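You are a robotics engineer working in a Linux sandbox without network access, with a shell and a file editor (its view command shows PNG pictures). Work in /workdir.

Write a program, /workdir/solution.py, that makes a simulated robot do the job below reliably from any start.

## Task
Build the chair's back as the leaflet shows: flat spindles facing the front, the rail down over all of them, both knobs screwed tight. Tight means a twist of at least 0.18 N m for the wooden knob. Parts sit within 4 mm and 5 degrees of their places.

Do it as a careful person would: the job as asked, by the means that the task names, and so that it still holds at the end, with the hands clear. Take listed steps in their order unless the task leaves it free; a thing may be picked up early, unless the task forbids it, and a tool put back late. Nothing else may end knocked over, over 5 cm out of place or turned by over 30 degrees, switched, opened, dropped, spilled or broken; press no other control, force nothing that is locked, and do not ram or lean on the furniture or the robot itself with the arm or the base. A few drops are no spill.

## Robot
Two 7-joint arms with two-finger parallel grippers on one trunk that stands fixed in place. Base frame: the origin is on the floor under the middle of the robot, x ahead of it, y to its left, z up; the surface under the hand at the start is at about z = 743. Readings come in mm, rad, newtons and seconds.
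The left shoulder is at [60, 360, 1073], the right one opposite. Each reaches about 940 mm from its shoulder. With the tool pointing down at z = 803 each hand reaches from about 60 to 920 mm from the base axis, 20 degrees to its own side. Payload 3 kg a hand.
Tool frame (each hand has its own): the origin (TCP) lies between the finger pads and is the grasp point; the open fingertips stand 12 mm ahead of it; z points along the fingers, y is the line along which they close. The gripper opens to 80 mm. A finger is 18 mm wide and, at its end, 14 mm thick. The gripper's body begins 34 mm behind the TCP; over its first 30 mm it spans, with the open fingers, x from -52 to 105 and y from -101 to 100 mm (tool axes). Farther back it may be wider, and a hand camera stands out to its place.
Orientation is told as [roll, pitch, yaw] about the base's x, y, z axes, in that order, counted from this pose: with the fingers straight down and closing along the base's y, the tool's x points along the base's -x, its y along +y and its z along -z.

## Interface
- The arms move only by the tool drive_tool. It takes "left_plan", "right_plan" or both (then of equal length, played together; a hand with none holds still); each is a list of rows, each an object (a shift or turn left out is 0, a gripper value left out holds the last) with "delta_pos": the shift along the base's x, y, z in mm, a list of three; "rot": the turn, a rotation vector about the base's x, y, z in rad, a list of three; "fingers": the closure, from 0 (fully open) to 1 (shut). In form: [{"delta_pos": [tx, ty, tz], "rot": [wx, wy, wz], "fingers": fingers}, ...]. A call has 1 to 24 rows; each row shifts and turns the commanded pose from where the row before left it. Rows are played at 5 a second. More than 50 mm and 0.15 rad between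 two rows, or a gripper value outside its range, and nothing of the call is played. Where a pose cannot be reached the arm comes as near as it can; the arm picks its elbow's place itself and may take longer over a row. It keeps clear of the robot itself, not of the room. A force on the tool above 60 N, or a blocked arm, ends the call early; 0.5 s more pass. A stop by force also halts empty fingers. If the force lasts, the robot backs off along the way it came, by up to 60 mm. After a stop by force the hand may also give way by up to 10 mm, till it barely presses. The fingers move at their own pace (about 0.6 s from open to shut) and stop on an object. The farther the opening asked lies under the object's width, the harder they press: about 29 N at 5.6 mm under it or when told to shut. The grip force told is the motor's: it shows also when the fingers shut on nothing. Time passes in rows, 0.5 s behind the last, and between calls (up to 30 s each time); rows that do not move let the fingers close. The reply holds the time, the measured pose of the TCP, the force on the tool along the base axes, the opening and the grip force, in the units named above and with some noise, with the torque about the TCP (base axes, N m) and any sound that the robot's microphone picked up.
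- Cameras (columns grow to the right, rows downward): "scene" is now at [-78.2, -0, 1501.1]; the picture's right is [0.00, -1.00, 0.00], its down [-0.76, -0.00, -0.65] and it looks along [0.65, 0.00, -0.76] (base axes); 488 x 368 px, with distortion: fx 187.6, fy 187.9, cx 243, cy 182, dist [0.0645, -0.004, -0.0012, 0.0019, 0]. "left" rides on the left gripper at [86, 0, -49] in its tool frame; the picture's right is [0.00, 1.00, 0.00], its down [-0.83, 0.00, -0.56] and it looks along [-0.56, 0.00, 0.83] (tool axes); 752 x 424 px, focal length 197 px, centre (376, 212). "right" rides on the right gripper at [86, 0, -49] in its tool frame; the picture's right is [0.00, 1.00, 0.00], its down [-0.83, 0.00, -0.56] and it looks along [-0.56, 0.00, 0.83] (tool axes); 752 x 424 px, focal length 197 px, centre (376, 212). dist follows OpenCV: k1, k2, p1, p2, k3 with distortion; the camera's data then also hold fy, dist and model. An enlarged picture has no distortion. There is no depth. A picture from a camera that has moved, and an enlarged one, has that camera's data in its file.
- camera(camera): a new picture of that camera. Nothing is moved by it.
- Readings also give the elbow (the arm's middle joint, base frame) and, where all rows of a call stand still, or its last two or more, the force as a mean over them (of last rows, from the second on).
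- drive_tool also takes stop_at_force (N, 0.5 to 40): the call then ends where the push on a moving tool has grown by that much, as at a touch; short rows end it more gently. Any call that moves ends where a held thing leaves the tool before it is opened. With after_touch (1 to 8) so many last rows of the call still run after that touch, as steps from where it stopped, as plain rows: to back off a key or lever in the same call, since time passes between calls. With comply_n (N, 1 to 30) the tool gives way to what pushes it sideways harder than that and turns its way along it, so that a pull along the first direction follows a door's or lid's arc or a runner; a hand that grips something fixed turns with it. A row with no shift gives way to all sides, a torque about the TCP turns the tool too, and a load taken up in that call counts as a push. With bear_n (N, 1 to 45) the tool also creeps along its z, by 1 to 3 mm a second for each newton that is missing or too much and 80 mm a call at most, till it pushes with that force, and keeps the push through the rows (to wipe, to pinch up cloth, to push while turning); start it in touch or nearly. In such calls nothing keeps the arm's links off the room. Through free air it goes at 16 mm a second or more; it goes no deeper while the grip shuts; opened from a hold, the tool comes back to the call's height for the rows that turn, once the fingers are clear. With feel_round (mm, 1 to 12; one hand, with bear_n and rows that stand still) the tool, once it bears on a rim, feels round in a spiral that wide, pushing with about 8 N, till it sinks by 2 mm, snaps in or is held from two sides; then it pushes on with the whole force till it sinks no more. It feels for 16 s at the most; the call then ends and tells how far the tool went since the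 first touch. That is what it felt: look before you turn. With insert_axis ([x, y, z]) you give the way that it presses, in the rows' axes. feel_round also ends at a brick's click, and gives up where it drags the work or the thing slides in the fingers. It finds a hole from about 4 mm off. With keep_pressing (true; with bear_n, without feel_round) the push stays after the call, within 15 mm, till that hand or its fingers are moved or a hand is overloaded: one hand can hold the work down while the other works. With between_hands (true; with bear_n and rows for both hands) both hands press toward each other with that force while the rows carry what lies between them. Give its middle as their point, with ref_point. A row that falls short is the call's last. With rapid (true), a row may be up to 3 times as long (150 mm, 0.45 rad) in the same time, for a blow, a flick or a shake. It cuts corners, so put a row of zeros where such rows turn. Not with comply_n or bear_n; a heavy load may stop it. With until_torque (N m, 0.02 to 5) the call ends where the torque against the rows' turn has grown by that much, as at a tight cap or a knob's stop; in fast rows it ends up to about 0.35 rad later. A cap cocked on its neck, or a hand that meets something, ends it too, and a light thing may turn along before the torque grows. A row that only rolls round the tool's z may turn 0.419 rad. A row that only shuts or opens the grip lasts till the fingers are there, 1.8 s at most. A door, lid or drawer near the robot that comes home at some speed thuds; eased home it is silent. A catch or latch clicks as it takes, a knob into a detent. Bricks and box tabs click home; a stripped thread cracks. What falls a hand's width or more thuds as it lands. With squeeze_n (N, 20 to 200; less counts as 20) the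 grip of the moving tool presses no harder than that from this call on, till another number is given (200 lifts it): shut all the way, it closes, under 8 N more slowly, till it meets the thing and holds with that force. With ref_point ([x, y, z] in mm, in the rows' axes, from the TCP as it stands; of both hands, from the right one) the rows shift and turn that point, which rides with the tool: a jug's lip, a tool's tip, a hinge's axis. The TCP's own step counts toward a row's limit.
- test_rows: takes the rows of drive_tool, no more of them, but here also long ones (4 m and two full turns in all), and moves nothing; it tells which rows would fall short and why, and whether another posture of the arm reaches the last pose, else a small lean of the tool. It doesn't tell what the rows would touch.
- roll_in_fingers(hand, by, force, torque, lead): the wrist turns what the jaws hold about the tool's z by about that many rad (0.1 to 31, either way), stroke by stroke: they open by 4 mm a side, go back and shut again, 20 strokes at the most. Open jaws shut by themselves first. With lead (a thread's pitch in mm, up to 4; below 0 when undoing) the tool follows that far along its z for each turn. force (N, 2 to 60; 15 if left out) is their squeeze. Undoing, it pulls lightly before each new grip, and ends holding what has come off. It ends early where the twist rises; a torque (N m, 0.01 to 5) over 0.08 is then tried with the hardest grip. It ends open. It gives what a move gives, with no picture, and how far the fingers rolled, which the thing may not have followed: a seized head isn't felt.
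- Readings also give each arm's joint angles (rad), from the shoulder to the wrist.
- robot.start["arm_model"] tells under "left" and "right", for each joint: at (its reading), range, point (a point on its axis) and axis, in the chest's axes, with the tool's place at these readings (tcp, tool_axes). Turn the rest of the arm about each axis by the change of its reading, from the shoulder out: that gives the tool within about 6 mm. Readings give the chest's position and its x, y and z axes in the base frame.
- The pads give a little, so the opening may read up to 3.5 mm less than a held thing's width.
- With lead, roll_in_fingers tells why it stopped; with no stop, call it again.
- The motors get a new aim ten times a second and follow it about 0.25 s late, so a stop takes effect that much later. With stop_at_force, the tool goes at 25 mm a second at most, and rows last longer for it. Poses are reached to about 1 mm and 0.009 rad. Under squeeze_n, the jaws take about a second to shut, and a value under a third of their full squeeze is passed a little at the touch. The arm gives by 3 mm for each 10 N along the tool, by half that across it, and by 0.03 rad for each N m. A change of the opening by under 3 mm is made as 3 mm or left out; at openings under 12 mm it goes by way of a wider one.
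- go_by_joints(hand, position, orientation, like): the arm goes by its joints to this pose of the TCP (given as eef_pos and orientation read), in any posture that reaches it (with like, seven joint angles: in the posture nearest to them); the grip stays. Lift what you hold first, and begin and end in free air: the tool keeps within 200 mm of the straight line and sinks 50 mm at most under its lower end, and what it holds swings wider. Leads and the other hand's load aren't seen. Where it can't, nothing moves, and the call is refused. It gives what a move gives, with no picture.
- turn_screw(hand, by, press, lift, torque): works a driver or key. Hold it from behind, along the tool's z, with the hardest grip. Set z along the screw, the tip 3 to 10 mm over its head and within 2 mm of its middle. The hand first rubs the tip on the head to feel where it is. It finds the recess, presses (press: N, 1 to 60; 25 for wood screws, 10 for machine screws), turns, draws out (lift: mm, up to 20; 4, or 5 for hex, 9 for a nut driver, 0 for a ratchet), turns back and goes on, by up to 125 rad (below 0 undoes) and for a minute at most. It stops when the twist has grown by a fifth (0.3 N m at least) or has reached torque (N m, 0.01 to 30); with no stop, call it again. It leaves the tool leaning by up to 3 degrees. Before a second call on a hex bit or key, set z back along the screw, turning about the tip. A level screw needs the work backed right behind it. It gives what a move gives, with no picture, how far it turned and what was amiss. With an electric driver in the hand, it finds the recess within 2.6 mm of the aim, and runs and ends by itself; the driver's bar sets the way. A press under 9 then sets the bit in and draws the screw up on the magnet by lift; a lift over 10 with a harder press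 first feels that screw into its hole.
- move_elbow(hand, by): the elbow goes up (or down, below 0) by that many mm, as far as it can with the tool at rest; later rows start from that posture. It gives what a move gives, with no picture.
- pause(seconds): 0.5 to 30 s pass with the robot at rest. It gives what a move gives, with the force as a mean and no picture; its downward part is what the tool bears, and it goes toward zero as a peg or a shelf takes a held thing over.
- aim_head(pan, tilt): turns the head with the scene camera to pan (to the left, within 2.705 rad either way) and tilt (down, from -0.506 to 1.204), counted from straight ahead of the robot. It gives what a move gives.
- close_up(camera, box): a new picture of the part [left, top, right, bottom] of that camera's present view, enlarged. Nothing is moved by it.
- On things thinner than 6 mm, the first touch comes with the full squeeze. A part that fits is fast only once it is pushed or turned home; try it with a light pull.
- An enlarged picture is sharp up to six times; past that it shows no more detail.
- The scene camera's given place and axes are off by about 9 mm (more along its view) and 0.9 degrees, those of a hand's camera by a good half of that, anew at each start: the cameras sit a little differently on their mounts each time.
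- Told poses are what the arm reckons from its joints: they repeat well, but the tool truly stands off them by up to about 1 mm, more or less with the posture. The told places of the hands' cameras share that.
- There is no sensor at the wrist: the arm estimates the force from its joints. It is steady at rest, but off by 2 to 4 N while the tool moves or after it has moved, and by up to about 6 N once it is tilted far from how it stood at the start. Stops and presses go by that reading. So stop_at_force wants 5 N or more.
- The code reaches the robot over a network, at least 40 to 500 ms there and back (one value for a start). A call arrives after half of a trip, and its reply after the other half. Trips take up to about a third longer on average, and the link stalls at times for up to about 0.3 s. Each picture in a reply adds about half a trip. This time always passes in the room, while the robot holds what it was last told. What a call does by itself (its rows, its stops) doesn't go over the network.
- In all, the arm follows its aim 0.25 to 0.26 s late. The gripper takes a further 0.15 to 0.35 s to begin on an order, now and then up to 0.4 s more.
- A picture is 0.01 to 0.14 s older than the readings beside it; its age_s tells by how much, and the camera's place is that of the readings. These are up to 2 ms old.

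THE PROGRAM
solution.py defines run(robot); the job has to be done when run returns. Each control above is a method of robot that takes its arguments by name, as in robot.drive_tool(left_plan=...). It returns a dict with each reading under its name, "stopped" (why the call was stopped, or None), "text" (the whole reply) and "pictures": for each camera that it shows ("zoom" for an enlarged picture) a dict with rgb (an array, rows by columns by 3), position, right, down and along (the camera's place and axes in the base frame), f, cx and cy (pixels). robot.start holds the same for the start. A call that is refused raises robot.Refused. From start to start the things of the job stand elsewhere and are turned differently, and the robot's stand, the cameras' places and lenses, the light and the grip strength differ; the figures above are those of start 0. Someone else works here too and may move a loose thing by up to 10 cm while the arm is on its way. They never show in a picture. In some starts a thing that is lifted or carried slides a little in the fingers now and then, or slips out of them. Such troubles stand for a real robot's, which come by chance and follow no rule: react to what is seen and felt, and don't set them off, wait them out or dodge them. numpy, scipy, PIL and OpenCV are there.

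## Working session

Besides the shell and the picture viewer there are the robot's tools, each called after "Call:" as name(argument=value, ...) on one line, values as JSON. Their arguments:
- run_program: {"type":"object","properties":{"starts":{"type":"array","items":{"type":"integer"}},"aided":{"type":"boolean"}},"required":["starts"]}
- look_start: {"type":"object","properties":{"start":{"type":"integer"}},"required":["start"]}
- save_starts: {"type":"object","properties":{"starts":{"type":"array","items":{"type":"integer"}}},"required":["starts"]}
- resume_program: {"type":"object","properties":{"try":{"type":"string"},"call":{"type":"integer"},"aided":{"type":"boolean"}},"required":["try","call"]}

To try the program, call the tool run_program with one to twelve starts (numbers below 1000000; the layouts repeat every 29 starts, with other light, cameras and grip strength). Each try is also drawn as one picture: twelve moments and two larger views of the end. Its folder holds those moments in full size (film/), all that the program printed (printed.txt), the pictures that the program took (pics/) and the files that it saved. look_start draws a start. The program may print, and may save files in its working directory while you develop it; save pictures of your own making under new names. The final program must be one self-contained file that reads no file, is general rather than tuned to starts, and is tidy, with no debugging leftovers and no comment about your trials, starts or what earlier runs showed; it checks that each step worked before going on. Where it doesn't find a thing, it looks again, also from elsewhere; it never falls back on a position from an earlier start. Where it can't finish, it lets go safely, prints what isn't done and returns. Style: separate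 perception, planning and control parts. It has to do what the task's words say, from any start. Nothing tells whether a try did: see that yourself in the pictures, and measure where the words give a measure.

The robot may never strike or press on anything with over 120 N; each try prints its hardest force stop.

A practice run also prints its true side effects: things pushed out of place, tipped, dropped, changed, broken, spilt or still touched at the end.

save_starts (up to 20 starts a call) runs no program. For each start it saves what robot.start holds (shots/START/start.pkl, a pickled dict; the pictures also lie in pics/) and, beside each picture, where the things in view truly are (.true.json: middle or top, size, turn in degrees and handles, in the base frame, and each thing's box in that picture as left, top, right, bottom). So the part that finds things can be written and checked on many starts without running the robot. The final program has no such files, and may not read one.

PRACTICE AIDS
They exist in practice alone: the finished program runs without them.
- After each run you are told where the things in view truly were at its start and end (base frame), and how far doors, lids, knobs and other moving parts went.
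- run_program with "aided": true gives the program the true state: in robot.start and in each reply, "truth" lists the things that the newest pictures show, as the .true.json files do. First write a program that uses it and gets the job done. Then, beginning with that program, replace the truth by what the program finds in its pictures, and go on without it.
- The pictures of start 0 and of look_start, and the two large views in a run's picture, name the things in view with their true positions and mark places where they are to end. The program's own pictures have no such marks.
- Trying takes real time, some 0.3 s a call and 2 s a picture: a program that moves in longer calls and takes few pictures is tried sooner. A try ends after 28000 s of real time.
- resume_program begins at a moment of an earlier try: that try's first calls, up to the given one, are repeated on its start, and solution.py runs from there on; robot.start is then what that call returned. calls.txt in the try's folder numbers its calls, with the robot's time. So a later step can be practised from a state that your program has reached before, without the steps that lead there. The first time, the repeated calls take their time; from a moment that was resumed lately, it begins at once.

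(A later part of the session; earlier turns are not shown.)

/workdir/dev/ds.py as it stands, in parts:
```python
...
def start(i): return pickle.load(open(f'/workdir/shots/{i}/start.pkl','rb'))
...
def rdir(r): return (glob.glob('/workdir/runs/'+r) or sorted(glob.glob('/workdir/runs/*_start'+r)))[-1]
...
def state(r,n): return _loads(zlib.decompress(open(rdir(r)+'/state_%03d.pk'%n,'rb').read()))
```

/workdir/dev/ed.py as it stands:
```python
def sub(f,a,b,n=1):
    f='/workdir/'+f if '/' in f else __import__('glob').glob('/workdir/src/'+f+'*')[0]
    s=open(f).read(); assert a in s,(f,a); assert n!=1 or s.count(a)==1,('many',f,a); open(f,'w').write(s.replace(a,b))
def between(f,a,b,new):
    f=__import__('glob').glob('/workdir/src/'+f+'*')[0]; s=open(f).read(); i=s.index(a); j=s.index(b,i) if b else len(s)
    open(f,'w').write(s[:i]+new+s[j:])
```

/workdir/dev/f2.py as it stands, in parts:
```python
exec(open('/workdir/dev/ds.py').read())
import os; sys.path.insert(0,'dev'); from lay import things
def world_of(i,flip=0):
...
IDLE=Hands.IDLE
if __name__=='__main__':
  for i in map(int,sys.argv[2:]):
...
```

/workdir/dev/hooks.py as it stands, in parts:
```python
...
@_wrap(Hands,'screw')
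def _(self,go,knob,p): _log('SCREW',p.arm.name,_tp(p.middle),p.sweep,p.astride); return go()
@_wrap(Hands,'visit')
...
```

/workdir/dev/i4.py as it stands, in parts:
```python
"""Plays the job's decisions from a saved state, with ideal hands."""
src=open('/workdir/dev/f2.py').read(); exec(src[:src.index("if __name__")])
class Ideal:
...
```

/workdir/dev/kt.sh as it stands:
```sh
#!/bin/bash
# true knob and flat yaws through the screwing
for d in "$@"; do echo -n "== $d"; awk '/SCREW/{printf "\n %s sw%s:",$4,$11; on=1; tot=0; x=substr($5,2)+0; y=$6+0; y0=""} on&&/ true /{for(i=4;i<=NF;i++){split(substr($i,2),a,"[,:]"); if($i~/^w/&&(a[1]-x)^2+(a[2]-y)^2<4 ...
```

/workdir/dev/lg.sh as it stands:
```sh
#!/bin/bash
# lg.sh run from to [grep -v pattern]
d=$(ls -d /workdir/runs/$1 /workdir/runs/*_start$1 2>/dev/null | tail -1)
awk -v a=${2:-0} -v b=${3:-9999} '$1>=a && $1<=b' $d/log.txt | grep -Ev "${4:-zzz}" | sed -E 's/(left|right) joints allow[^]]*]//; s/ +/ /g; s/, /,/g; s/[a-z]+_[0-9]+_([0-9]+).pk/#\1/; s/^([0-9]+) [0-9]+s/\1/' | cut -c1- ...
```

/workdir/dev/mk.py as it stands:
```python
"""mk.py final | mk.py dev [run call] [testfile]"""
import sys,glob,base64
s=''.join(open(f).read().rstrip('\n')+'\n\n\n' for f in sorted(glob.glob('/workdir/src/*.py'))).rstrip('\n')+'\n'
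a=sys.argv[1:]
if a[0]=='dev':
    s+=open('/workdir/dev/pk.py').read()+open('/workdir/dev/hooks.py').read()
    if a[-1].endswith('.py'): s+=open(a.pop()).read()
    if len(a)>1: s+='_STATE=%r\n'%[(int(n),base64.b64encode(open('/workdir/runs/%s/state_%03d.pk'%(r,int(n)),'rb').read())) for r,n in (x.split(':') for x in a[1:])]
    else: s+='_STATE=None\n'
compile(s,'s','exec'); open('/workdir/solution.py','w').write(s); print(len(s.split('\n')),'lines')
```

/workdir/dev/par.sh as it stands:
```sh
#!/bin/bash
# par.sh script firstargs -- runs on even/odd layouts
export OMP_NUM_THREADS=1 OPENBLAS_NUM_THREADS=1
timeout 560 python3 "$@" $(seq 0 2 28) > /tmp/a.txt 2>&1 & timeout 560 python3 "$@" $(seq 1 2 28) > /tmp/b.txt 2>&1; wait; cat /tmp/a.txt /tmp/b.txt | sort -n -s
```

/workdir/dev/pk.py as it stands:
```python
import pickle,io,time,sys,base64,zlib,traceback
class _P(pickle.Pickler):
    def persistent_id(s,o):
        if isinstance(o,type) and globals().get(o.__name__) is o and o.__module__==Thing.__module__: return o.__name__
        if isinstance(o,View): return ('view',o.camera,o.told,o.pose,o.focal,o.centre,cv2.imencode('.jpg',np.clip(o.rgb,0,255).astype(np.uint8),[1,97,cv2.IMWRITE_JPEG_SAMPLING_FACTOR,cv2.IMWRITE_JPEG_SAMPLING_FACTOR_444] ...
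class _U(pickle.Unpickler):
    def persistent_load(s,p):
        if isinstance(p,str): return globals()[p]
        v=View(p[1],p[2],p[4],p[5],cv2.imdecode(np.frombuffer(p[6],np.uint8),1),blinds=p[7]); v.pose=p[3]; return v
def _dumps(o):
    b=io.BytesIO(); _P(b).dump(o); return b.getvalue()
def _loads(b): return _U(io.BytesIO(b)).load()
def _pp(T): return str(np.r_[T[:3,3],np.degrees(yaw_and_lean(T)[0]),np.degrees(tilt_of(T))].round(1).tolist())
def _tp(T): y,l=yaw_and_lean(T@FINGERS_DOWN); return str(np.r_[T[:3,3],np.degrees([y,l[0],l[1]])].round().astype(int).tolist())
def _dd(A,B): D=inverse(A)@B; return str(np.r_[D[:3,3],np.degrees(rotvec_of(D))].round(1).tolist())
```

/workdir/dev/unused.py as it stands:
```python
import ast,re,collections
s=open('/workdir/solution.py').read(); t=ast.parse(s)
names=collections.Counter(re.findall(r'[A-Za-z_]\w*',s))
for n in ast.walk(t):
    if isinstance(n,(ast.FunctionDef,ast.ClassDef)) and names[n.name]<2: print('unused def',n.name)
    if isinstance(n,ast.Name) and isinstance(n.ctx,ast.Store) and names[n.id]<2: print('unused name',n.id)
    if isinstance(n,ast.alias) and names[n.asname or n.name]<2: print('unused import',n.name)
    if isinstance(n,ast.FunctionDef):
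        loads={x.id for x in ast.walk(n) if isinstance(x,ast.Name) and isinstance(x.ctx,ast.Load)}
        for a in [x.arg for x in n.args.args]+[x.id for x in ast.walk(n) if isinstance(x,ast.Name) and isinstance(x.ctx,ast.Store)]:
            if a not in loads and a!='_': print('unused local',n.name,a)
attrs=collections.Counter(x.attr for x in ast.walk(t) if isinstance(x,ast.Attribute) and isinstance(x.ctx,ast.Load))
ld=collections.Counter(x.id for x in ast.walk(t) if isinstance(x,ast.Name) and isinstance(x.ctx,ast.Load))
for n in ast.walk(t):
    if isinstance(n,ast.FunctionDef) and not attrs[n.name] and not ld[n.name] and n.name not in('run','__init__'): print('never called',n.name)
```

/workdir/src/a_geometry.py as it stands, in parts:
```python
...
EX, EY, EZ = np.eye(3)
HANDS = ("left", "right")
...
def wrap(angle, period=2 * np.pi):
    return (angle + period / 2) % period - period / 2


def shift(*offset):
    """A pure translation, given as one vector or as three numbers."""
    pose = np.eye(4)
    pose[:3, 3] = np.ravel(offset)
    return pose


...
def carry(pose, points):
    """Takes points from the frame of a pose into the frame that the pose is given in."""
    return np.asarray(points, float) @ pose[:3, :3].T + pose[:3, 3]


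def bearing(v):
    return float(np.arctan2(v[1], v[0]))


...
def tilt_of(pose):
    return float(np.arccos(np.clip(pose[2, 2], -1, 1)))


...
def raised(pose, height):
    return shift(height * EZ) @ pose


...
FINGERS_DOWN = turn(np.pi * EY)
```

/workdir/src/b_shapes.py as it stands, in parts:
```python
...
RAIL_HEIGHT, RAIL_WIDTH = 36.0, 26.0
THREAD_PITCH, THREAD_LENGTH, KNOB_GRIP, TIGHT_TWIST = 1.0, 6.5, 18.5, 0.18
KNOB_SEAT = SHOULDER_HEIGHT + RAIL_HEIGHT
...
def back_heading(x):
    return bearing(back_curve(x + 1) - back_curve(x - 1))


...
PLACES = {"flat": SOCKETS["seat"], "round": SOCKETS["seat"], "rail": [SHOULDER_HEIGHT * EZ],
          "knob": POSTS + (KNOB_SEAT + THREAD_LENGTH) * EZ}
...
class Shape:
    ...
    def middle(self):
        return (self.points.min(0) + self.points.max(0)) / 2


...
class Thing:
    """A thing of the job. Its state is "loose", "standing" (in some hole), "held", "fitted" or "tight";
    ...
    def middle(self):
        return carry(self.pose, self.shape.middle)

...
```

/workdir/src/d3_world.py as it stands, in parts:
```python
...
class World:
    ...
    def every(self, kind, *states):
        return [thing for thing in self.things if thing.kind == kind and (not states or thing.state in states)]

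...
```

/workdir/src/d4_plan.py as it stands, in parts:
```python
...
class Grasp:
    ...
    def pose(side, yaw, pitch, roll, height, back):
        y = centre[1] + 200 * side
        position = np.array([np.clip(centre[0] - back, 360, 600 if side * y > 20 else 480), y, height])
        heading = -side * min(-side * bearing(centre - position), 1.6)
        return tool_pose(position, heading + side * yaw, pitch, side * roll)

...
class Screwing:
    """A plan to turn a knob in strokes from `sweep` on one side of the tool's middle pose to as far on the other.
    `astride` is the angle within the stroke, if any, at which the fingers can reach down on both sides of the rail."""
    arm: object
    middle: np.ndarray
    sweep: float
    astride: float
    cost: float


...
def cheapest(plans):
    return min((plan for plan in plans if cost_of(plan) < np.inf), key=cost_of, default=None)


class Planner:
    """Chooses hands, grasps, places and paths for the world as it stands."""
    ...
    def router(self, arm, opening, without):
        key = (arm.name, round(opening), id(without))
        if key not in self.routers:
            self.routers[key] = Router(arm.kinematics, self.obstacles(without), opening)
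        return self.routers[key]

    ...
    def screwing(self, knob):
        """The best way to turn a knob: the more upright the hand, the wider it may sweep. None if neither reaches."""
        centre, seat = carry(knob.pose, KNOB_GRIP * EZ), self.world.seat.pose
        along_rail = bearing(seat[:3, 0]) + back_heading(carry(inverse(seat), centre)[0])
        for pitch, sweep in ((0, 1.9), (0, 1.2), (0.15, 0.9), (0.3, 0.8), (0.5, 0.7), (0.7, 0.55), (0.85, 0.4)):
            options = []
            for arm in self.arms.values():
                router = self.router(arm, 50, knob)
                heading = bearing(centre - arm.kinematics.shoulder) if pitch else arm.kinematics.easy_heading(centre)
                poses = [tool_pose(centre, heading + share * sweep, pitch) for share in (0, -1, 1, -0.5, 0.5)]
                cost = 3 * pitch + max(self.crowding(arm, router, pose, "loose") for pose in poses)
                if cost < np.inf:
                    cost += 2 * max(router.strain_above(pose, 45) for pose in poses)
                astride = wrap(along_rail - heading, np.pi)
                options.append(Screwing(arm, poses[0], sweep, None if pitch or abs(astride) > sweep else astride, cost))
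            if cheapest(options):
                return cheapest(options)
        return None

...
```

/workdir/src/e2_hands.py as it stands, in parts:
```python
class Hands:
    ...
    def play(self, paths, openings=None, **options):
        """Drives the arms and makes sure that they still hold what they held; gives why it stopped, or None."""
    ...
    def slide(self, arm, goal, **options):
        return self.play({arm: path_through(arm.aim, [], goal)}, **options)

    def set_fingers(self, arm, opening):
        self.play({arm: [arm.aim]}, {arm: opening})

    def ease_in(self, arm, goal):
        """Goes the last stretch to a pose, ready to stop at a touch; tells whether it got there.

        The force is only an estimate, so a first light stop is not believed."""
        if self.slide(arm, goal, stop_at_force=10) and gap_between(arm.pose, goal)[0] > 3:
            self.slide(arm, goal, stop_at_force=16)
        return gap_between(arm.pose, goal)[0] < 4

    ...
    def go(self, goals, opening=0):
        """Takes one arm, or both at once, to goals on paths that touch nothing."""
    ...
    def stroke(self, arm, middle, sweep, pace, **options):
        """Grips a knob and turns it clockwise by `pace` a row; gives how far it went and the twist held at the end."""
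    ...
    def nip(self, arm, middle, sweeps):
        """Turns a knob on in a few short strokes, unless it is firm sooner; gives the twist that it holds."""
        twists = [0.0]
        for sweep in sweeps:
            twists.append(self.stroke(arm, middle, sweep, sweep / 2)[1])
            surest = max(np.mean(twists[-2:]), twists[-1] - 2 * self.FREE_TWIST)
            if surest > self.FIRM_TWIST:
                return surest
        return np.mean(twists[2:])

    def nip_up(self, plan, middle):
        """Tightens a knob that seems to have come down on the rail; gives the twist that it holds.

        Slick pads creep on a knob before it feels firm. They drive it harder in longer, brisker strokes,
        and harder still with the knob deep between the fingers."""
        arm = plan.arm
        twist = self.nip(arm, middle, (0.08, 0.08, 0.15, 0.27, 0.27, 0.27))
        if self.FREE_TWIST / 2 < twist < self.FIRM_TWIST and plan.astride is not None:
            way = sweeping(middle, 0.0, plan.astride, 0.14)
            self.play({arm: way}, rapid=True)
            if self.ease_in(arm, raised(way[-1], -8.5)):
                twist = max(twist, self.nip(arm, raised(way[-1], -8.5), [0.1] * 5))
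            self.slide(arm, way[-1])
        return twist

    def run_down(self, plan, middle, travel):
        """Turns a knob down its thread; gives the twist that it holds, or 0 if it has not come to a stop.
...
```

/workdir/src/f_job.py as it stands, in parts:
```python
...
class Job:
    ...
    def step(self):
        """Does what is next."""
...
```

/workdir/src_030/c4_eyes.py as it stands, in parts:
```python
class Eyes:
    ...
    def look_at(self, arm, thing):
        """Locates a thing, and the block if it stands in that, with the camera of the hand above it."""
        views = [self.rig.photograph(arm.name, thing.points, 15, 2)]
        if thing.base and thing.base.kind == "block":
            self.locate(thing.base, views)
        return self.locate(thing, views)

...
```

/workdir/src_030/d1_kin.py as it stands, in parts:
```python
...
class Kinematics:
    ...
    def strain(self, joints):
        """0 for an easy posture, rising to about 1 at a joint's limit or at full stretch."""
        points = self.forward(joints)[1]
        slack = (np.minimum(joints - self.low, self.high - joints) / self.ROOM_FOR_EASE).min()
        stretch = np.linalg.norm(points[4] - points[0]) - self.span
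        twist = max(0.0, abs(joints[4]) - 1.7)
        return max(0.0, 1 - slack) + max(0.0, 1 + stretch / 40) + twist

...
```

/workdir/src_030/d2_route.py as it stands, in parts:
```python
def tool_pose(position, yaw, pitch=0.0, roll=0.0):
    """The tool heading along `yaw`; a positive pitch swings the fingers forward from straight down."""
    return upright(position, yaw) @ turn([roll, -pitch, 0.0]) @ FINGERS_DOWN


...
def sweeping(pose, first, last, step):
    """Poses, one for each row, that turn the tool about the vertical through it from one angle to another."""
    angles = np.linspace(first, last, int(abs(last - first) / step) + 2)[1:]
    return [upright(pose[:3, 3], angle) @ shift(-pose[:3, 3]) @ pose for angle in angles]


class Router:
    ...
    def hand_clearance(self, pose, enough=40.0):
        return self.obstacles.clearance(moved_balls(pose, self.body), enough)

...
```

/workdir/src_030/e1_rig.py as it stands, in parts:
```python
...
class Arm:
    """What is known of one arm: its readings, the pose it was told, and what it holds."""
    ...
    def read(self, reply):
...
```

```bash
cd /workdir && dev/kt.sh 022_start13 022_start17 022_start20 022_start21 022_start27 022_start28 022_start4 024_start4 025_start5 025_start16 025_start19| sed -E 's/ f-?[0-9]+//g; s/ (left|right) sw[^:]*: from -?[0-9]+//' | cut -c1-260; dev/lg.sh 030_start295 300 999 'twist|follow|stock|block|se\[| J |rapi' | grep -E "SCREW|knob" | cut -c1-100
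```

```text
== 022_start13
 S0.05@-1 0.29@8 0.06@16 0.57@26
 S-0.29@-3 0.46@6
== 022_start17
 S-0.03@-95 0.02@-86 -0.09@-77 0.01@-60 -0.05@-29 0.13@2 0.59@29
 S-0.02@-92 -0.03@-83 0.01@-74 -0.09@-56 -0.09@-25 0.14@6 0.16@25 S-0.34@26 0.23@26 0.15@26 0.42@26 0.29@28
== 022_start20
 S-0.13@5 0.23@14 0.33@23 0.65@32
 S-0.37@8 0.36@16 0.58@25
== 022_start21
 S-0.30@9 0.25@18 0.50@19
 S-0.08@3 0.10@12 0.27@19 0.61@34
== 022_start27
 S-0.28@12 0.45@18
 S-0.20@7 0.21@7 0.13@7 0.32@13 0.19@19 0.12@23 0.26@26 S-0.48@26 0.37@26 0.36@27
== 022_start28
 S-0.12@3 0.26@12 0.21@21 0.85@37
 S0.11@9 0.29@18 0.59@26
== 022_start4
 L0.26@5 S-0.13@7 0.17@7 0.08@7 0.10@7 -0.04@8 0.08@8 0.13@8 S-0.16@6 0.12@6 0.04@6 0.18@6 0.00@6 0.11@6 0.10@6 S-0.24@6 0.12@6 0.18@6 0.03@6 0.13@6 0.05@6 0.08@6 S-0.25@6 0.14@6 0.14@6 0.14@6 0.11@6 0.04@6 0.14@6 S-0.23@6 0.10@6 0.16@6 0.16@6 0.14@6 0.06@6 0.
 S-0.16@6 0.12@6 0.18@6 0.18@8 0.12@9 0.18@9 0.23@9 S-0.14@9 0.29@9 0.34@10
== 024_start4
 from -110 S-0.09@4 0.10@4 0.16@4 0.14@4 0.06@8 -0.01@8 0.10@8 0.39@17 0.54@22
 L0.16@-126 S-0.15@-124 0.22@-124 0.30@-124 0.27@-124 0.20@-122 0.14@-122 0.19@-122 0.55@-111
== 025_start5
 S-0.37@12 0.59@19
== 025_start16
 S-0.07@9 -0.14@18 -0.19@27 0.40@43 1.47@70
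== 025_start19
 S-0.01@-127 0.03@-117 0.00@-108 0.06@-91 0.01@-59 0.06@-28 0.11@3 0.35@14 0.25@16 0.35@22 0.22@25 0.17@25 S-0.29@25 0.28@26 0.47@26
359 locate knob True 0.94/172 [0.5,0.7,0.7,0.0,0.0,-0.0] #51
381 locate knob True 0.85/705 [-0.5,0.3,-0.1,0.0,0.0,0.0] OV
381 TAKE left knob loose None None [727,240,764,-90,0,32] at 19 w 30.0
387 locate knob True 0.96/196 [-0.5,0.0,0.5,0.0,0.0,0.0] #53
391 PUT left knob fitted 1 [815,-48,992,157,0,32] 992.2
395 inhand knob True 0.94/159 [-0.8,-1.3,-2.6,-0.5,0.0,-0.0] 1 #55
397 lower knob True [0.0,-0.0,-1.6,0.2,0.0,0.1]
401 locate knob True 0.95/199 [0.4,-0.1,-0.6,0.0,0.0,0.0] #56
401 SCREW right [814,-48,992,23,0,-17] 0.8 None
406 locate knob True 0.80/146 [0.6,0.8,-0.2,0.0,0.0,-0.0] #57
650 locate knob True 0.91/146 [0.3,-0.2,1.1,0.0,0.0,-0.0] #58
```

```bash
cd /workdir && cat > solution.py <<'EOF'
def run(robot):
    pass
EOF
```

```text
(no output)
```

Call:
resume_program(try="030_start295", call=401)

```text
start 295: the program ran to its end; ended at 588 s after 0 calls; force stops 0; side effects: none; picture: runs/039_start295/film.png
truly, at the start (base frame, mm): chair seat middle [620.0, -131.0, 861.0], turned -7.0 degrees; round spindle middle [364.0, -377.0, 849.0], turned -92.0 degrees; flat spindle middle [556.0, -382.0, 849.0], turned -116.0 degrees; round spindle middle [412.0, -378.0, 849.0], turned -92.0 degrees; flat spindle middle [604.0, -384.0, 849.0], turned -92.0 degrees; round spindle middle [460.0, -379.0, 849.0], turned -92.0 degrees; flat spindle middle [755.0, -482.0, 750.0], turned -174.0 degrees; round spindle middle [508.0, -381.0, 849.0], turned -92.0 degrees; top rail middle [609.0, 130.0, 762.0], turned -7.0 degrees; wooden knob middle [458.0, 273.0, 758.0], turned 139.0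 degrees; wooden knob middle [727.0, 241.0, 758.0], turned -161.0 degrees; spindle block middle [508.0, -381.0, 762.0], turned -2.0 degrees
truly, at the end (base frame, mm): chair seat middle [623.0, -131.0, 861.0], turned -8.0 degrees; round spindle middle [771.0, -23.0, 849.0], turned 21.0 degrees; flat spindle middle [644.0, 18.0, 849.0], turned -7.0 degrees; round spindle middle [600.0, 21.0, 849.0], turned -98.0 degrees; flat spindle middle [729.0, -5.0, 849.0], turned -7.0 degrees; round spindle middle [510.0, 14.0, 849.0], turned -83.0 degrees; flat spindle middle [555.0, 20.0, 849.0], turned 172.0 degrees; round spindle middle [687.0, 9.0, 849.0], turned -98.0 degrees; top rail middle [640.0, -9.0, 947.0], turned -8.0 degrees; wooden knob middle [462.0, 2.0, 979.0], turned 115.0 degrees; wooden knob middle [814.0, -48.0, 985.0], turned 86.0 degrees; leaflet middle [986.0, 246.0, 877.0], turned -96.0 degrees
```

Call:
resume_program(try="030_start295", call=650)

```text
start 295: the program ran to its end; ended at 1053 s after 0 calls; force stops 0; side effects: none; picture: runs/040_start295/film.png
truly, at the start (base frame, mm): chair seat middle [620.0, -131.0, 861.0], turned -7.0 degrees; round spindle middle [364.0, -377.0, 849.0], turned -92.0 degrees; flat spindle middle [556.0, -382.0, 849.0], turned -116.0 degrees; round spindle middle [412.0, -378.0, 849.0], turned -92.0 degrees; flat spindle middle [604.0, -384.0, 849.0], turned -92.0 degrees; round spindle middle [460.0, -379.0, 849.0], turned -92.0 degrees; flat spindle middle [755.0, -482.0, 750.0], turned -174.0 degrees; round spindle middle [508.0, -381.0, 849.0], turned -92.0 degrees; top rail middle [609.0, 130.0, 762.0], turned -7.0 degrees; wooden knob middle [458.0, 273.0, 758.0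], turned 139.0 degrees; wooden knob middle [727.0, 241.0, 758.0], turned -161.0 degrees; spindle block middle [508.0, -381.0, 762.0], turned -2.0 degrees
truly, at the end (base frame, mm): chair seat middle [622.0, -131.0, 861.0], turned -8.0 degrees; round spindle middle [771.0, -23.0, 849.0], turned 21.0 degrees; flat spindle middle [644.0, 18.0, 849.0], turned -7.0 degrees; round spindle middle [600.0, 21.0, 849.0], turned -98.0 degrees; flat spindle middle [730.0, -5.0, 849.0], turned -7.0 degrees; round spindle middle [510.0, 14.0, 849.0], turned -83.0 degrees; flat spindle middle [555.0, 20.0, 849.0], turned 171.0 degrees; round spindle middle [687.0, 9.0, 849.0], turned -98.0 degrees; top rail middle [640.0, -9.0, 947.0], turned -8.0 degrees; wooden knob middle [462.0, 2.0, 979.0], turned 115.0 degrees; wooden knob middle [814.0, -48.0, 979.0], turned 75.0 degrees; leaflet middle [986.0, 246.0, 877.0], turned -96.0 degrees
```

```bash
cd /workdir && cat > /tmp/e.py <<'EOF'
import sys; sys.path.insert(0,'/workdir/dev')
from ed import *
sub('d4','''                astride = wrap(along_rail - heading, np.pi)
                options.append(Screwing(arm, poses[0], sweep, None if pitch or abs(astride) > sweep else astride, cost))
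''','''                options.append(Screwing(arm, poses[0], sweep, None, cost + 3))
                astride = wrap(along_rail - heading, np.pi)
                deep = [tool_pose(centre - DEEP_GRIP * EZ, heading + astride + angle, pitch) for angle in (-0.1, 0.1)]
                if cost < np.inf and all(router.hand_clearance(one) > 2 and router.strain(one) < 2 for one in deep):
                    options.append(Screwing(arm, poses[0], sweep, astride, cost))
''')
sub('d4','''    `astride` is the angle within the stroke, if any, at which the fingers can reach down on both sides of the rail."""''','''    `astride` is the angle, if any, at which the fingers can reach down on both sides of the rail."""''')
sub('b_','''THREAD_PITCH, THREAD_LENGTH, KNOB_GRIP, TIGHT_TWIST = 1.0, 6.5, 18.5, 0.18''','''THREAD_PITCH, THREAD_LENGTH, TIGHT_TWIST = 1.0, 6.5, 0.18
KNOB_GRIP, DEEP_GRIP = 18.5, 8.5  # the height at which a knob is gripped, and how much lower for a firmer hold''')
sub('e2','raised(way[-1], -8.5)','raised(way[-1], -DEEP_GRIP)',2)
EOF
python3 /tmp/e.py; cat > dev/sc.py <<'EOF'
src=open('/workdir/dev/f2.py').read(); exec(src[:src.index("if __name__")])
for i in map(int,sys.argv[1:]):
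    w=world_of(i); arms={h:Arm(h,start(i)) for h in HANDS}
    rail,*knobs=(Thing(k,w.seat.pose@shift(o)) for k in('rail','knob') for o in PLACES[k]); w.things=[w.seat,rail]+knobs
    out=[]
    for k in knobs:
        p=Planner(w,arms).screwing(k)
        if not p: out.append('none')
        elif p.sweep<1.9 or p.astride is None: out.append('%s sw%.1f p%.1f a%s c%.1f'%(p.arm.name[0],p.sweep,tilt_of(p.middle@FINGERS_DOWN),p.astride and round(p.astride,1),p.cost))
    if out: print(i,*out,sep=' | ')
EOF
dev/par.sh dev/sc.py
```

```text
5 | r sw0.8 p0.3 a-1.0 c2.1
10 | r sw0.9 p0.2 a-0.0 c1.5
16 | l sw0.7 p0.5 aNone c5.9
19 | none
```

```bash
cd /workdir && cat > /tmp/t.py <<'EOF'
src=open('/workdir/dev/f2.py').read(); exec(src[:src.index("if __name__")])
for r,n in (('025_start16',None),('028_start19',None),('030_start295',401)):
    n=n or int(sorted(glob.glob(rdir(r)+'/state_*'))[-1][-6:-3]); j=state(r,n); w=j.world; arms=j.arms
    rail,*knobs=(Thing(k,w.seat.pose@shift(o)) for k in('rail','knob') for o in PLACES[k]); w.things=[w.seat,rail]+knobs
    for k in knobs:
        P=Planner(w,arms); p=P.screwing(k)
        if p.sweep<1.9:
            print(r,'%s sw%.1f p%.1f a%s c%.1f'%(p.arm.name[0],p.sweep,tilt_of(p.middle@FINGERS_DOWN),p.astride and round(p.astride,1),p.cost))
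            c=carry(k.pose,KNOB_GRIP*EZ); al=bearing(w.seat.pose[:3,0])+back_heading(carry(inverse(w.seat.pose),c)[0]); R=P.router(p.arm,50,k); h=bearing(c-p.arm.kinematics.shoulder); a=wrap(al-h,np.pi)
            print('  a %.2f'%a,*['p%.2f: %.0f/%.1f'%(q,R.hand_clearance(T),R.strain(T)) for q in (0.2,.3,.35,.4,.45,.5) for T in [tool_pose(c-15*EZ,h+a,q)]])
            print('  flip',*['p%.2f: %.0f/%.1f'%(q,R.hand_clearance(T),R.strain(T)) for q in (.3,.4,.5,.6) for T in [tool_pose(c-15*EZ,h+a+np.pi,-q)]])
EOF
python3 /tmp/t.py
```

```text
025_start16 l sw0.7 p0.5 aNone c6.0
  a 0.13 p0.20: 12/0.8 p0.30: 12/0.4 p0.35: 8/0.1 p0.40: 2/0.0 p0.45: -3/0.0 p0.50: -9/0.0
  flip p0.30: 12/0.4 p0.40: 12/0.0 p0.50: 12/0.0 p0.60: 12/0.0
028_start19 r sw0.8 p0.3 a-0.0 c2.6
  a -0.04 p0.20: 12/0.6 p0.30: 12/0.1 p0.35: 8/0.0 p0.40: 2/0.0 p0.45: -3/0.0 p0.50: -9/0.0
  flip p0.30: 12/0.1 p0.40: 12/0.0 p0.50: 12/0.0 p0.60: 12/0.0
030_start295 r sw0.8 p0.3 a-1.0 c2.3
  a -0.96 p0.20: 12/0.8 p0.30: 12/0.6 p0.35: 8/0.4 p0.40: 2/0.3 p0.45: -3/0.2 p0.50: -9/0.1
  flip p0.30: 12/0.6 p0.40: 12/0.3 p0.50: 12/0.1 p0.60: 12/0.0
```

```bash
cd /workdir && cat > /tmp/e.py <<'EOF'
import sys; sys.path.insert(0,'/workdir/dev')
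from ed import *
between('d4','''                options.append(Screwing(arm, poses[0], sweep, None, cost + 3))''','''            if cheapest(options):
                return''','''                astride = tool_pose(centre - DEEP_GRIP * EZ, heading + wrap(along_rail - heading, np.pi), min(pitch, 0.3))
                can_straddle = cost < np.inf and router.hand_clearance(astride) > 2 and router.strain(astride) < 2
                options.append(Screwing(arm, poses[0], sweep, astride if can_straddle else None, cost + 3 - 3 * can_straddle))
''')
sub('d4','''                astride = tool_pose(centre - DEEP_GRIP * EZ, heading + wrap(along_rail - heading, np.pi), min(pitch, 0.3))
                can_straddle = cost < np.inf and router.hand_clearance(astride) > 2 and router.strain(astride) < 2
                options.append(Screwing(arm, poses[0], sweep, astride if can_straddle else None, cost + 3 - 3 * can_straddle))
''','''                options.append(Screwing(arm, poses[0], sweep, None, cost + 3))
                astride = tool_pose(centre - 8.5 * EZ, heading + wrap(along_rail - heading, np.pi), min(pitch, 0.3))
                if cost < np.inf and router.hand_clearance(astride) > 2 and router.strain(astride) < 2:
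                    options.append(Screwing(arm, poses[0], sweep, inverse(poses[0]) @ astride, cost))
''')
sub('b_','''THREAD_PITCH, THREAD_LENGTH, TIGHT_TWIST = 1.0, 6.5, 0.18
KNOB_GRIP, DEEP_GRIP = 18.5, 8.5  # the height at which a knob is gripped, and how much lower for a firmer hold''','''THREAD_PITCH, THREAD_LENGTH, KNOB_GRIP, TIGHT_TWIST = 1.0, 6.5, 18.5, 0.18''')
sub('d4','''    `astride` is the angle, if any, at which the fingers can reach down on both sides of the rail."""''','''    `astride` is the pose, told from the middle one, if any, with the fingers down on both sides of the rail."""''')
sub('d4','    astride: float','    astride: np.ndarray')
between('e2','''            way = sweeping(middle, 0.0, plan.astride, 0.14)''','''        return twist

    def run_down''','''            deep = middle @ plan.astride
            above = raised(deep, middle[2, 3] - deep[2, 3])
            self.slide(arm, above)
            if self.ease_in(arm, deep):
                twist = max(twist, self.nip(arm, deep, [0.1] * 5))
            self.slide(arm, above)
            self.slide(arm, middle)
''')
sub('dev/hooks.py','p.sweep,p.astride)','p.sweep,p.astride is not None and _tp(p.middle@p.astride))')
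sub('dev/sc.py','p.astride and round(p.astride,1)','p.astride is not None')
EOF
python3 /tmp/e.py; dev/par.sh dev/sc.py; cat > dev/test_k.py <<'EOF'
def _test(job):
    job.step()
    job.wind_up=lambda:None
EOF
python3 dev/mk.py dev 030_start295:401 dev/test_k.py
```

```text
5 | r sw0.8 p0.3 aTrue c2.1
10 | r sw0.9 p0.2 aTrue c1.5
16 | l sw0.7 p0.5 aTrue c2.9
19 | none
2686 lines
```

Call:
resume_program(try="030_start295", call=401, aided=true)

```text
start 295: the program ran to its end; ended at 907 s after 162 calls; force stops 0; side effects: none; picture: runs/041_start295/film.png
truly, at the start (base frame, mm): chair seat middle [620.0, -131.0, 861.0], turned -7.0 degrees; round spindle middle [364.0, -377.0, 849.0], turned -92.0 degrees; flat spindle middle [556.0, -382.0, 849.0], turned -116.0 degrees; round spindle middle [412.0, -378.0, 849.0], turned -92.0 degrees; flat spindle middle [604.0, -384.0, 849.0], turned -92.0 degrees; round spindle middle [460.0, -379.0, 849.0], turned -92.0 degrees; flat spindle middle [755.0, -482.0, 750.0], turned -174.0 degrees; round spindle middle [508.0, -381.0, 849.0], turned -92.0 degrees; top rail middle [609.0, 130.0, 762.0], turned -7.0 degrees; wooden knob middle [458.0, 273.0, 758.0], turned 139.0 degrees; wooden knob middle [727.0, 241.0, 758.0], turned -161.0 degrees; spindle block middle [508.0, -381.0, 762.0], turned -2.0 degrees
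truly, at the end (base frame, mm): chair seat middle [623.0, -131.0, 861.0], turned -8.0 degrees; round spindle middle [772.0, -24.0, 849.0], turned 21.0 degrees; flat spindle middle [644.0, 18.0, 849.0], turned -8.0 degrees; round spindle middle [600.0, 22.0, 849.0], turned -98.0 degrees; flat spindle middle [730.0, -5.0, 849.0], turned -7.0 degrees; round spindle middle [510.0, 14.0, 849.0], turned -83.0 degrees; flat spindle middle [556.0, 20.0, 849.0], turned 171.0 degrees; round spindle middle [687.0, 9.0, 849.0], turned -98.0 degrees; top rail middle [640.0, -9.0, 947.0], turned -8.0 degrees; wooden knob middle [462.0, 3.0, 979.0], turned 114.0 degrees; wooden knob middle [815.0, -49.0, 979.0], turned 67.0 degrees; leaflet middle [986.0, 246.0, 877.0], turned -96.0 degrees
A knob is down on the rail and holds a twist of about 0.34 N m.
```

```bash
cd /workdir && dev/kt.sh 041_start295 | sed -E 's/ f-?[0-9]+//g'
```

```text
== 041_start295
 right sw0.8: from 0 from 86 L0.03@-140 S0.02@-112 -0.14@-103 0.11@-93 -0.17@-76 -0.19@-45 0.04@-14 -0.06@8 S-0.25@9 0.02@9 0.05@9 0.15@9 0.18@9 0.21@9 0.27@9 0.48@19
```

```bash
cd /workdir && grep -n "def _test" -A32 runs/023_start4/solution.py | cut -c1-170 | grep -v _STATE | head -40; awk '/\. stop/{printf "\n%s %s",$5,$6} /TEST|DEPTH|try/{printf "\n%s",$0} /twist/{split($4,a,"/"); printf " %s",a[2]} / true /{printf " [%s]",$NF}' runs/023_start4/log.txt | cut -c1-200 | head -30; dev/lg.sh 030_start299 560 800 'follow|stock|block|se\[| J |rapi|twist' | grep -E "SCREW|stop|locate knob" | cut -c1-90 | tail -8
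```

```text
2435:def _test(job):
2436-    H=job.hands; knob=job.world.every('knob','tight')[0]; R=job.rig.robot; job.wind_up=lambda:0
2437-    k2=replace(knob,pose=raised(knob.pose,6.5)); job.world.things[job.world.things.index(knob)]=k2
2438-    p=Planner(job.world,job.arms).screwing(k2); job.world.things[job.world.things.index(k2)]=knob; arm=p.arm; M=p.middle
2439-    def yaw():
2440-        r=R.close_up(camera=arm.name,box=[300,150,450,280]); k=[t for t in r['truth'] if t['name']=='wooden knob' and t['centre'][2]>900][0]; _S['kk']=k; return k['y
2441-    def ang(): return bearing((arm.pose@inverse(M))[:3,0])
2442-    def at(a,dz): return raised(upright(M[:3,3],a)@shift(-M[:3,3])@M,dz)
2443-    H.go({arm:raised(M,45)},42); job.eyes.look_at(arm,knob); M=shift(carry(knob.pose,KNOB_GRIP*EZ)-M[:3,3])@M; H.slide(arm,M,stop_at_force=10); print('y0',yaw(),_S['
2444-    M=raised(M,-KNOB_GRIP)
2445-    for h in (12,11,10,9,8,7,6):
2446-        H.play({arm:[at(0,h)]*3}); print(h,arm.position[2].round(1),arm.force)
2447-        if arm.force[2]>5: break
2448-    H.play({arm:[at(0,14)]})
2449-    def sweep(a,b,pace,dz):
2450-        H.play({arm:[at(x,dz) for x in np.linspace(ang(),a,int(abs(a-ang())/.3)+3)[1:]]},rapid=True); H.set_fingers(arm,0); o=arm.opening
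2451-        H.play({arm:[at(x,dz) for x in np.linspace(a,b,int(abs(a-b)/pace)+2)[1:]]},rapid=True); t=arm.torque[2]; H.set_fingers(arm,42); return '%.2f/%d/o%.1f'%(t-arm
2452-    def loosen():
2453-        for k in range(5):
2454-            y=yaw()
2455-            if y>-112: return -110-y
2456-            d=np.radians(-108-y)/2+.05*k
2457-            sweep(-d,d,.1,10.5)
2458-        return -110-yaw()
2459-    for h in (14,13,12,11,10.3):
2460-        y=loosen(); print(h,y,*[sweep(.12,-.12,.06,h) for k in range(3)],arm.position[2].round(1))
2462-_CALL=458
 [w587,124:-118.0]
l[588,124,978,-68,0,0] z977.6 [f613,32:88.0] [w587,124:-109.0] [w588,124:-109.0] [w588,124:-113.0] [c468,-47:-94.0] [w588,124:-108.0] [w588,124:-111.0] [f618,-56:-93.0] [c468,-46:-94.0] [w588,124:-114
574 locate knob True 0.93/168 [-0.4,0.5,0.4,0.0,0.0,0.0] #72
574 SCREW left [655,24,981,-74,0,0] 1.9 -1.5557231918381085
577 locate knob True 0.91/169 [-0.1,0.1,0.3,0.0,0.0,0.0] #73
578 . stop l[656,24,981,-74,0,0] z980.8 o41.6 F[-2,0,2] T0.06 
650 . stop l[656,24,967,-164,0,0] z966.7 o42.3 F[-4,1,-1] T0.21 
701 . stop l[655,24,967,-163,0,0] z966.6 o42.3 F[-3,1,1] T0.07 
752 . stop l[655,24,966,-163,0,0] z966.0 o41.6 F[-3,3,2] T0.1 
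768 locate knob True 0.94/170 [1.0,0.4,0.3,0.0,0.0,0.0] #74
```

```bash
cd /workdir && cat runs/023_start4/printed.txt | cut -c1-200; for s in 295 297 299; do echo $s; dev/lg.sh 030_start$s 230 800 'follow|stock|block| J |rapi|twist' | grep -E "SCREW|stop .* o4[12]|se\[" | cut -c1-60 | awk '{printf "%s %s %s; ", $2,$4,$5} END{print ""}'; done
```

```text
y0 -118.0 {'name': 'wooden knob', 'centre': [587.0, 124.0, 972.0], 'size': [31.0, 31.0, 28.0], 'yaw': -118.0, 'tilt': 0, 'foot_top_z': [958.0, 986.0]} knob z 959.1836762608028 seat 958.7851145366133
12 971.1 [-0.8 -0.6 -0.5]
11 970.2 [-0.9 -0.3 -0.6]
10 969.2 [-0.9 -0.4 -0.5]
9 968.4 [-0.9 -0.4 -0.6]
8 967.2 [-1.  -0.6 -0.5]
7 966.3 [-1.3 -0.5  0. ]
6 965.1 [-1.   0.1 -0.1]
14 -1.0 0.13/3/o29.4 0.12/3/o29.4 0.12/3/o29.4 973.4
13 -2.0 0.11/1/o29.4 0.12/1/o29.4 0.16/1/o29.4 972.1
12 1.0 0.15/1/o29.4 0.16/1/o29.4 0.07/1/o29.4 971.1
11 1.0 0.06/4/o29.7 0.29/7/o29.7 0.07/13/o29.7 970.3
10.3 0.0 0.31/8/o29.9 0.20/15/o29.9 0.36/20/o29.9 969.4
295
se[644.4,16.7,781.2,-7.9,0.0]  ; SCREW [461,1,992,-87,0,0] 1.9; . l[461,1,992,-87,0,0] z992.5; . l[461,2,977,-163,0,0] z977.3; se[643.9,17.2,781.2,-7.9,0.0]  ; SCREW [814,-48,992,23,0,-17] 0.8; . r[814,-48,992,22,0,-17] z991.6; se[644.5,17.2,781.4,-8.2,0.0]  ; 
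297
se[751.1,51.1,771.7,-82.5,0.0]  ; SCREW [688,223,982,-57,0,0] 1.9; . l[688,223,982,-57,0,0] z981.7; se[751.0,52.4,771.6,-82.6,0.0]  ; SCREW [733,-132,982,64,0,0] 1.9; . r[734,-131,981,64,0,0] z981.3; . r[733,-131,968,72,0,0] z967.5; se[750.9,51.6,771.7,-82.7,0.0]  ; 
299
se[474.1,7.9,769.3,171.8,0.0]  ; se[474.1,7.7,769.5,171.9,0.0]  ; SCREW [304,75,981,-94,0,0] 1.9; . l[304,75,980,-95,0,0] z980.5; . l[304,76,966,-33,0,0] z965.5; se[473.6,8.0,769.6,171.7,0.0]  ; SCREW [655,24,981,-74,0,0] 1.9; . l[656,24,981,-74,0,0] z980.8; . l[656,24,967,-164,0,0] z966.7; . l[655,24,967,-163,0,0] z966.6; . l[655,24,966,-163,0,0] z966.0; se[473.5,8.4,770.0,171.9,0.0]  ; 
```

```bash
cd /workdir && ls runs/030_start299/state_* | tail -2 && cat > dev/test_d.py <<'EOF'
def _test(job):
    H=job.hands; w=job.world; knob=max(w.every('knob','tight'),key=lambda k:k.pose[0,3]); R=job.rig.robot; job.wind_up=lambda:0
    knob.pose=raised(knob.pose,6.5); p=Planner(w,job.arms).screwing(knob); knob.pose=raised(knob.pose,-6.5); arm=p.arm; M=p.middle@p.astride
    def yaw():
        r=R.close_up(camera=arm.name,box=[300,150,450,280]); return max([t for t in r['truth'] if t['name']=='wooden knob'],key=lambda t:t['centre'][0])['yaw']
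    H.go({arm:raised(M,50)},42); job.eyes.look_at(arm,knob); M=shift(knob.pose[:3,3]-M[:3,3])@M; M[2,3]=w.seat.pose[2,3]+KNOB_SEAT
    H.ease_in(arm,raised(M,10)); y0=yaw(); print('y0',y0,M[2,3],knob.pose[2,3])
    past=lambda:(y0-yaw()+180)%360-180
    for h in (11,10,9,8,7,6):
        for k in range(3):
            d=np.radians(past()+18)/2
            if d<0.02: break
            P=raised(M,9); H.play({arm:sweeping(P,0,-d,.1)*1+[sweeping(P,0,-d,.1)[-1]]}); H.set_fingers(arm,0); H.play({arm:sweeping(P,-d,d,.1)}); H.set_fingers(arm,42); H.slide(arm,P)
        out=[h,past()]
        for k in range(4): t=H.stroke(arm,raised(M,h),.1,.05)[1]; out.append('%.2f@%d'%(t,past()))
        print(*out)
    H.slide(arm,raised(M,60))
EOF
python3 dev/mk.py dev 030_start299:768 dev/test_d.py
```

```text
runs/030_start299/state_768.pk
runs/030_start299/state_789.pk
2700 lines
```

Call:
resume_program(try="030_start299", call=768, aided=true)

```text
start 299: the program ran to its end; ended at 1591 s after 219 calls; force stops 0; side effects: none; picture: runs/042_start299/film.png
truly, at the start (base frame, mm): chair seat middle [527.0, 176.0, 850.0], turned -179.0 degrees; round spindle middle [310.0, -63.0, 838.0], turned -101.0 degrees; flat spindle middle [498.0, -101.0, 838.0], turned -125.0 degrees; round spindle middle [357.0, -73.0, 838.0], turned -101.0 degrees; flat spindle middle [545.0, -110.0, 838.0], turned -101.0 degrees; round spindle middle [404.0, -82.0, 838.0], turned -101.0 degrees; flat spindle middle [838.0, 30.0, 739.0], turned 44.0 degrees; round spindle middle [451.0, -91.0, 838.0], turned -101.0 degrees; top rail middle [528.0, 511.0, 751.0], turned 170.0 degrees; wooden knob middle [542.0, 660.0, 747.0], turned -93.0 degrees; wooden knob middle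 [514.0, 611.0, 747.0], turned -96.0 degrees; spindle block middle [451.0, -91.0, 751.0], turned -11.0 degrees
truly, at the end (base frame, mm): chair seat middle [498.0, 159.0, 850.0], turned 172.0 degrees; round spindle middle [349.0, 51.0, 838.0], turned -98.0 degrees; flat spindle middle [391.0, 32.0, 838.0], turned -7.0 degrees; round spindle middle [610.0, 14.0, 838.0], turned -68.0 degrees; flat spindle middle [476.0, 10.0, 838.0], turned 171.0 degrees; round spindle middle [433.0, 19.0, 838.0], turned -83.0 degrees; flat spindle middle [565.0, 7.0, 838.0], turned -7.0 degrees; round spindle middle [520.0, 6.0, 838.0], turned -114.0 degrees; top rail middle [480.0, 37.0, 936.0], turned 172.0 degrees; wooden knob middle [658.0, 25.0, 968.0], turned -138.0 degrees; wooden knob middle [306.0, 76.0, 968.0], turned -119.0 degrees; spindle block middle [451.0, -91.0, 751.0], turned -11.0 degrees
y0 -132.0 955.5739975368225 956.8531213641169
11 -17.0 0.16@-12 0.09@-9 0.14@-7 0.02@-6
10 -18.0 0.32@-8 0.24@-4 0.27@-2 0.32@-2
9 -3.0 0.66@6 0.46@6 0.52@6 0.44@6
8 6.0 0.55@6 0.66@6 0.57@6 0.59@6
7 6.0 0.61@6 0.53@6 0.63@6 0.49@6
6 6.0 0.47@6 0.46@6 0.46@6 0.33@6
```

```bash
cd /workdir && cat > /tmp/e.py <<'EOF'
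import sys; sys.path.insert(0,'/workdir/dev')
from ed import *
sub('d4','centre - 8.5 * EZ','centre - 10.3 * EZ')
sub('e2','''            surest = max(np.mean(twists[-2:]), twists[-1] - 2 * self.FREE_TWIST)
            if surest > self.FIRM_TWIST:
                return surest''','''            held = max(np.mean(twists[-2:]), twists[-1] - 2 * self.FREE_TWIST)
            if held > self.FIRM_TWIST:
                return held''')
EOF
python3 /tmp/e.py; python3 dev/mk.py final; awk 'length>120' solution.py; python3 dev/unused.py; rm -rf src_043; cp -r src src_043; python3 dev/mk.py dev; df -h /workdir | tail -1
```

```text
2560 lines
unused def run
2683 lines
/dev/vda        252G   12G   70G  14% /
```

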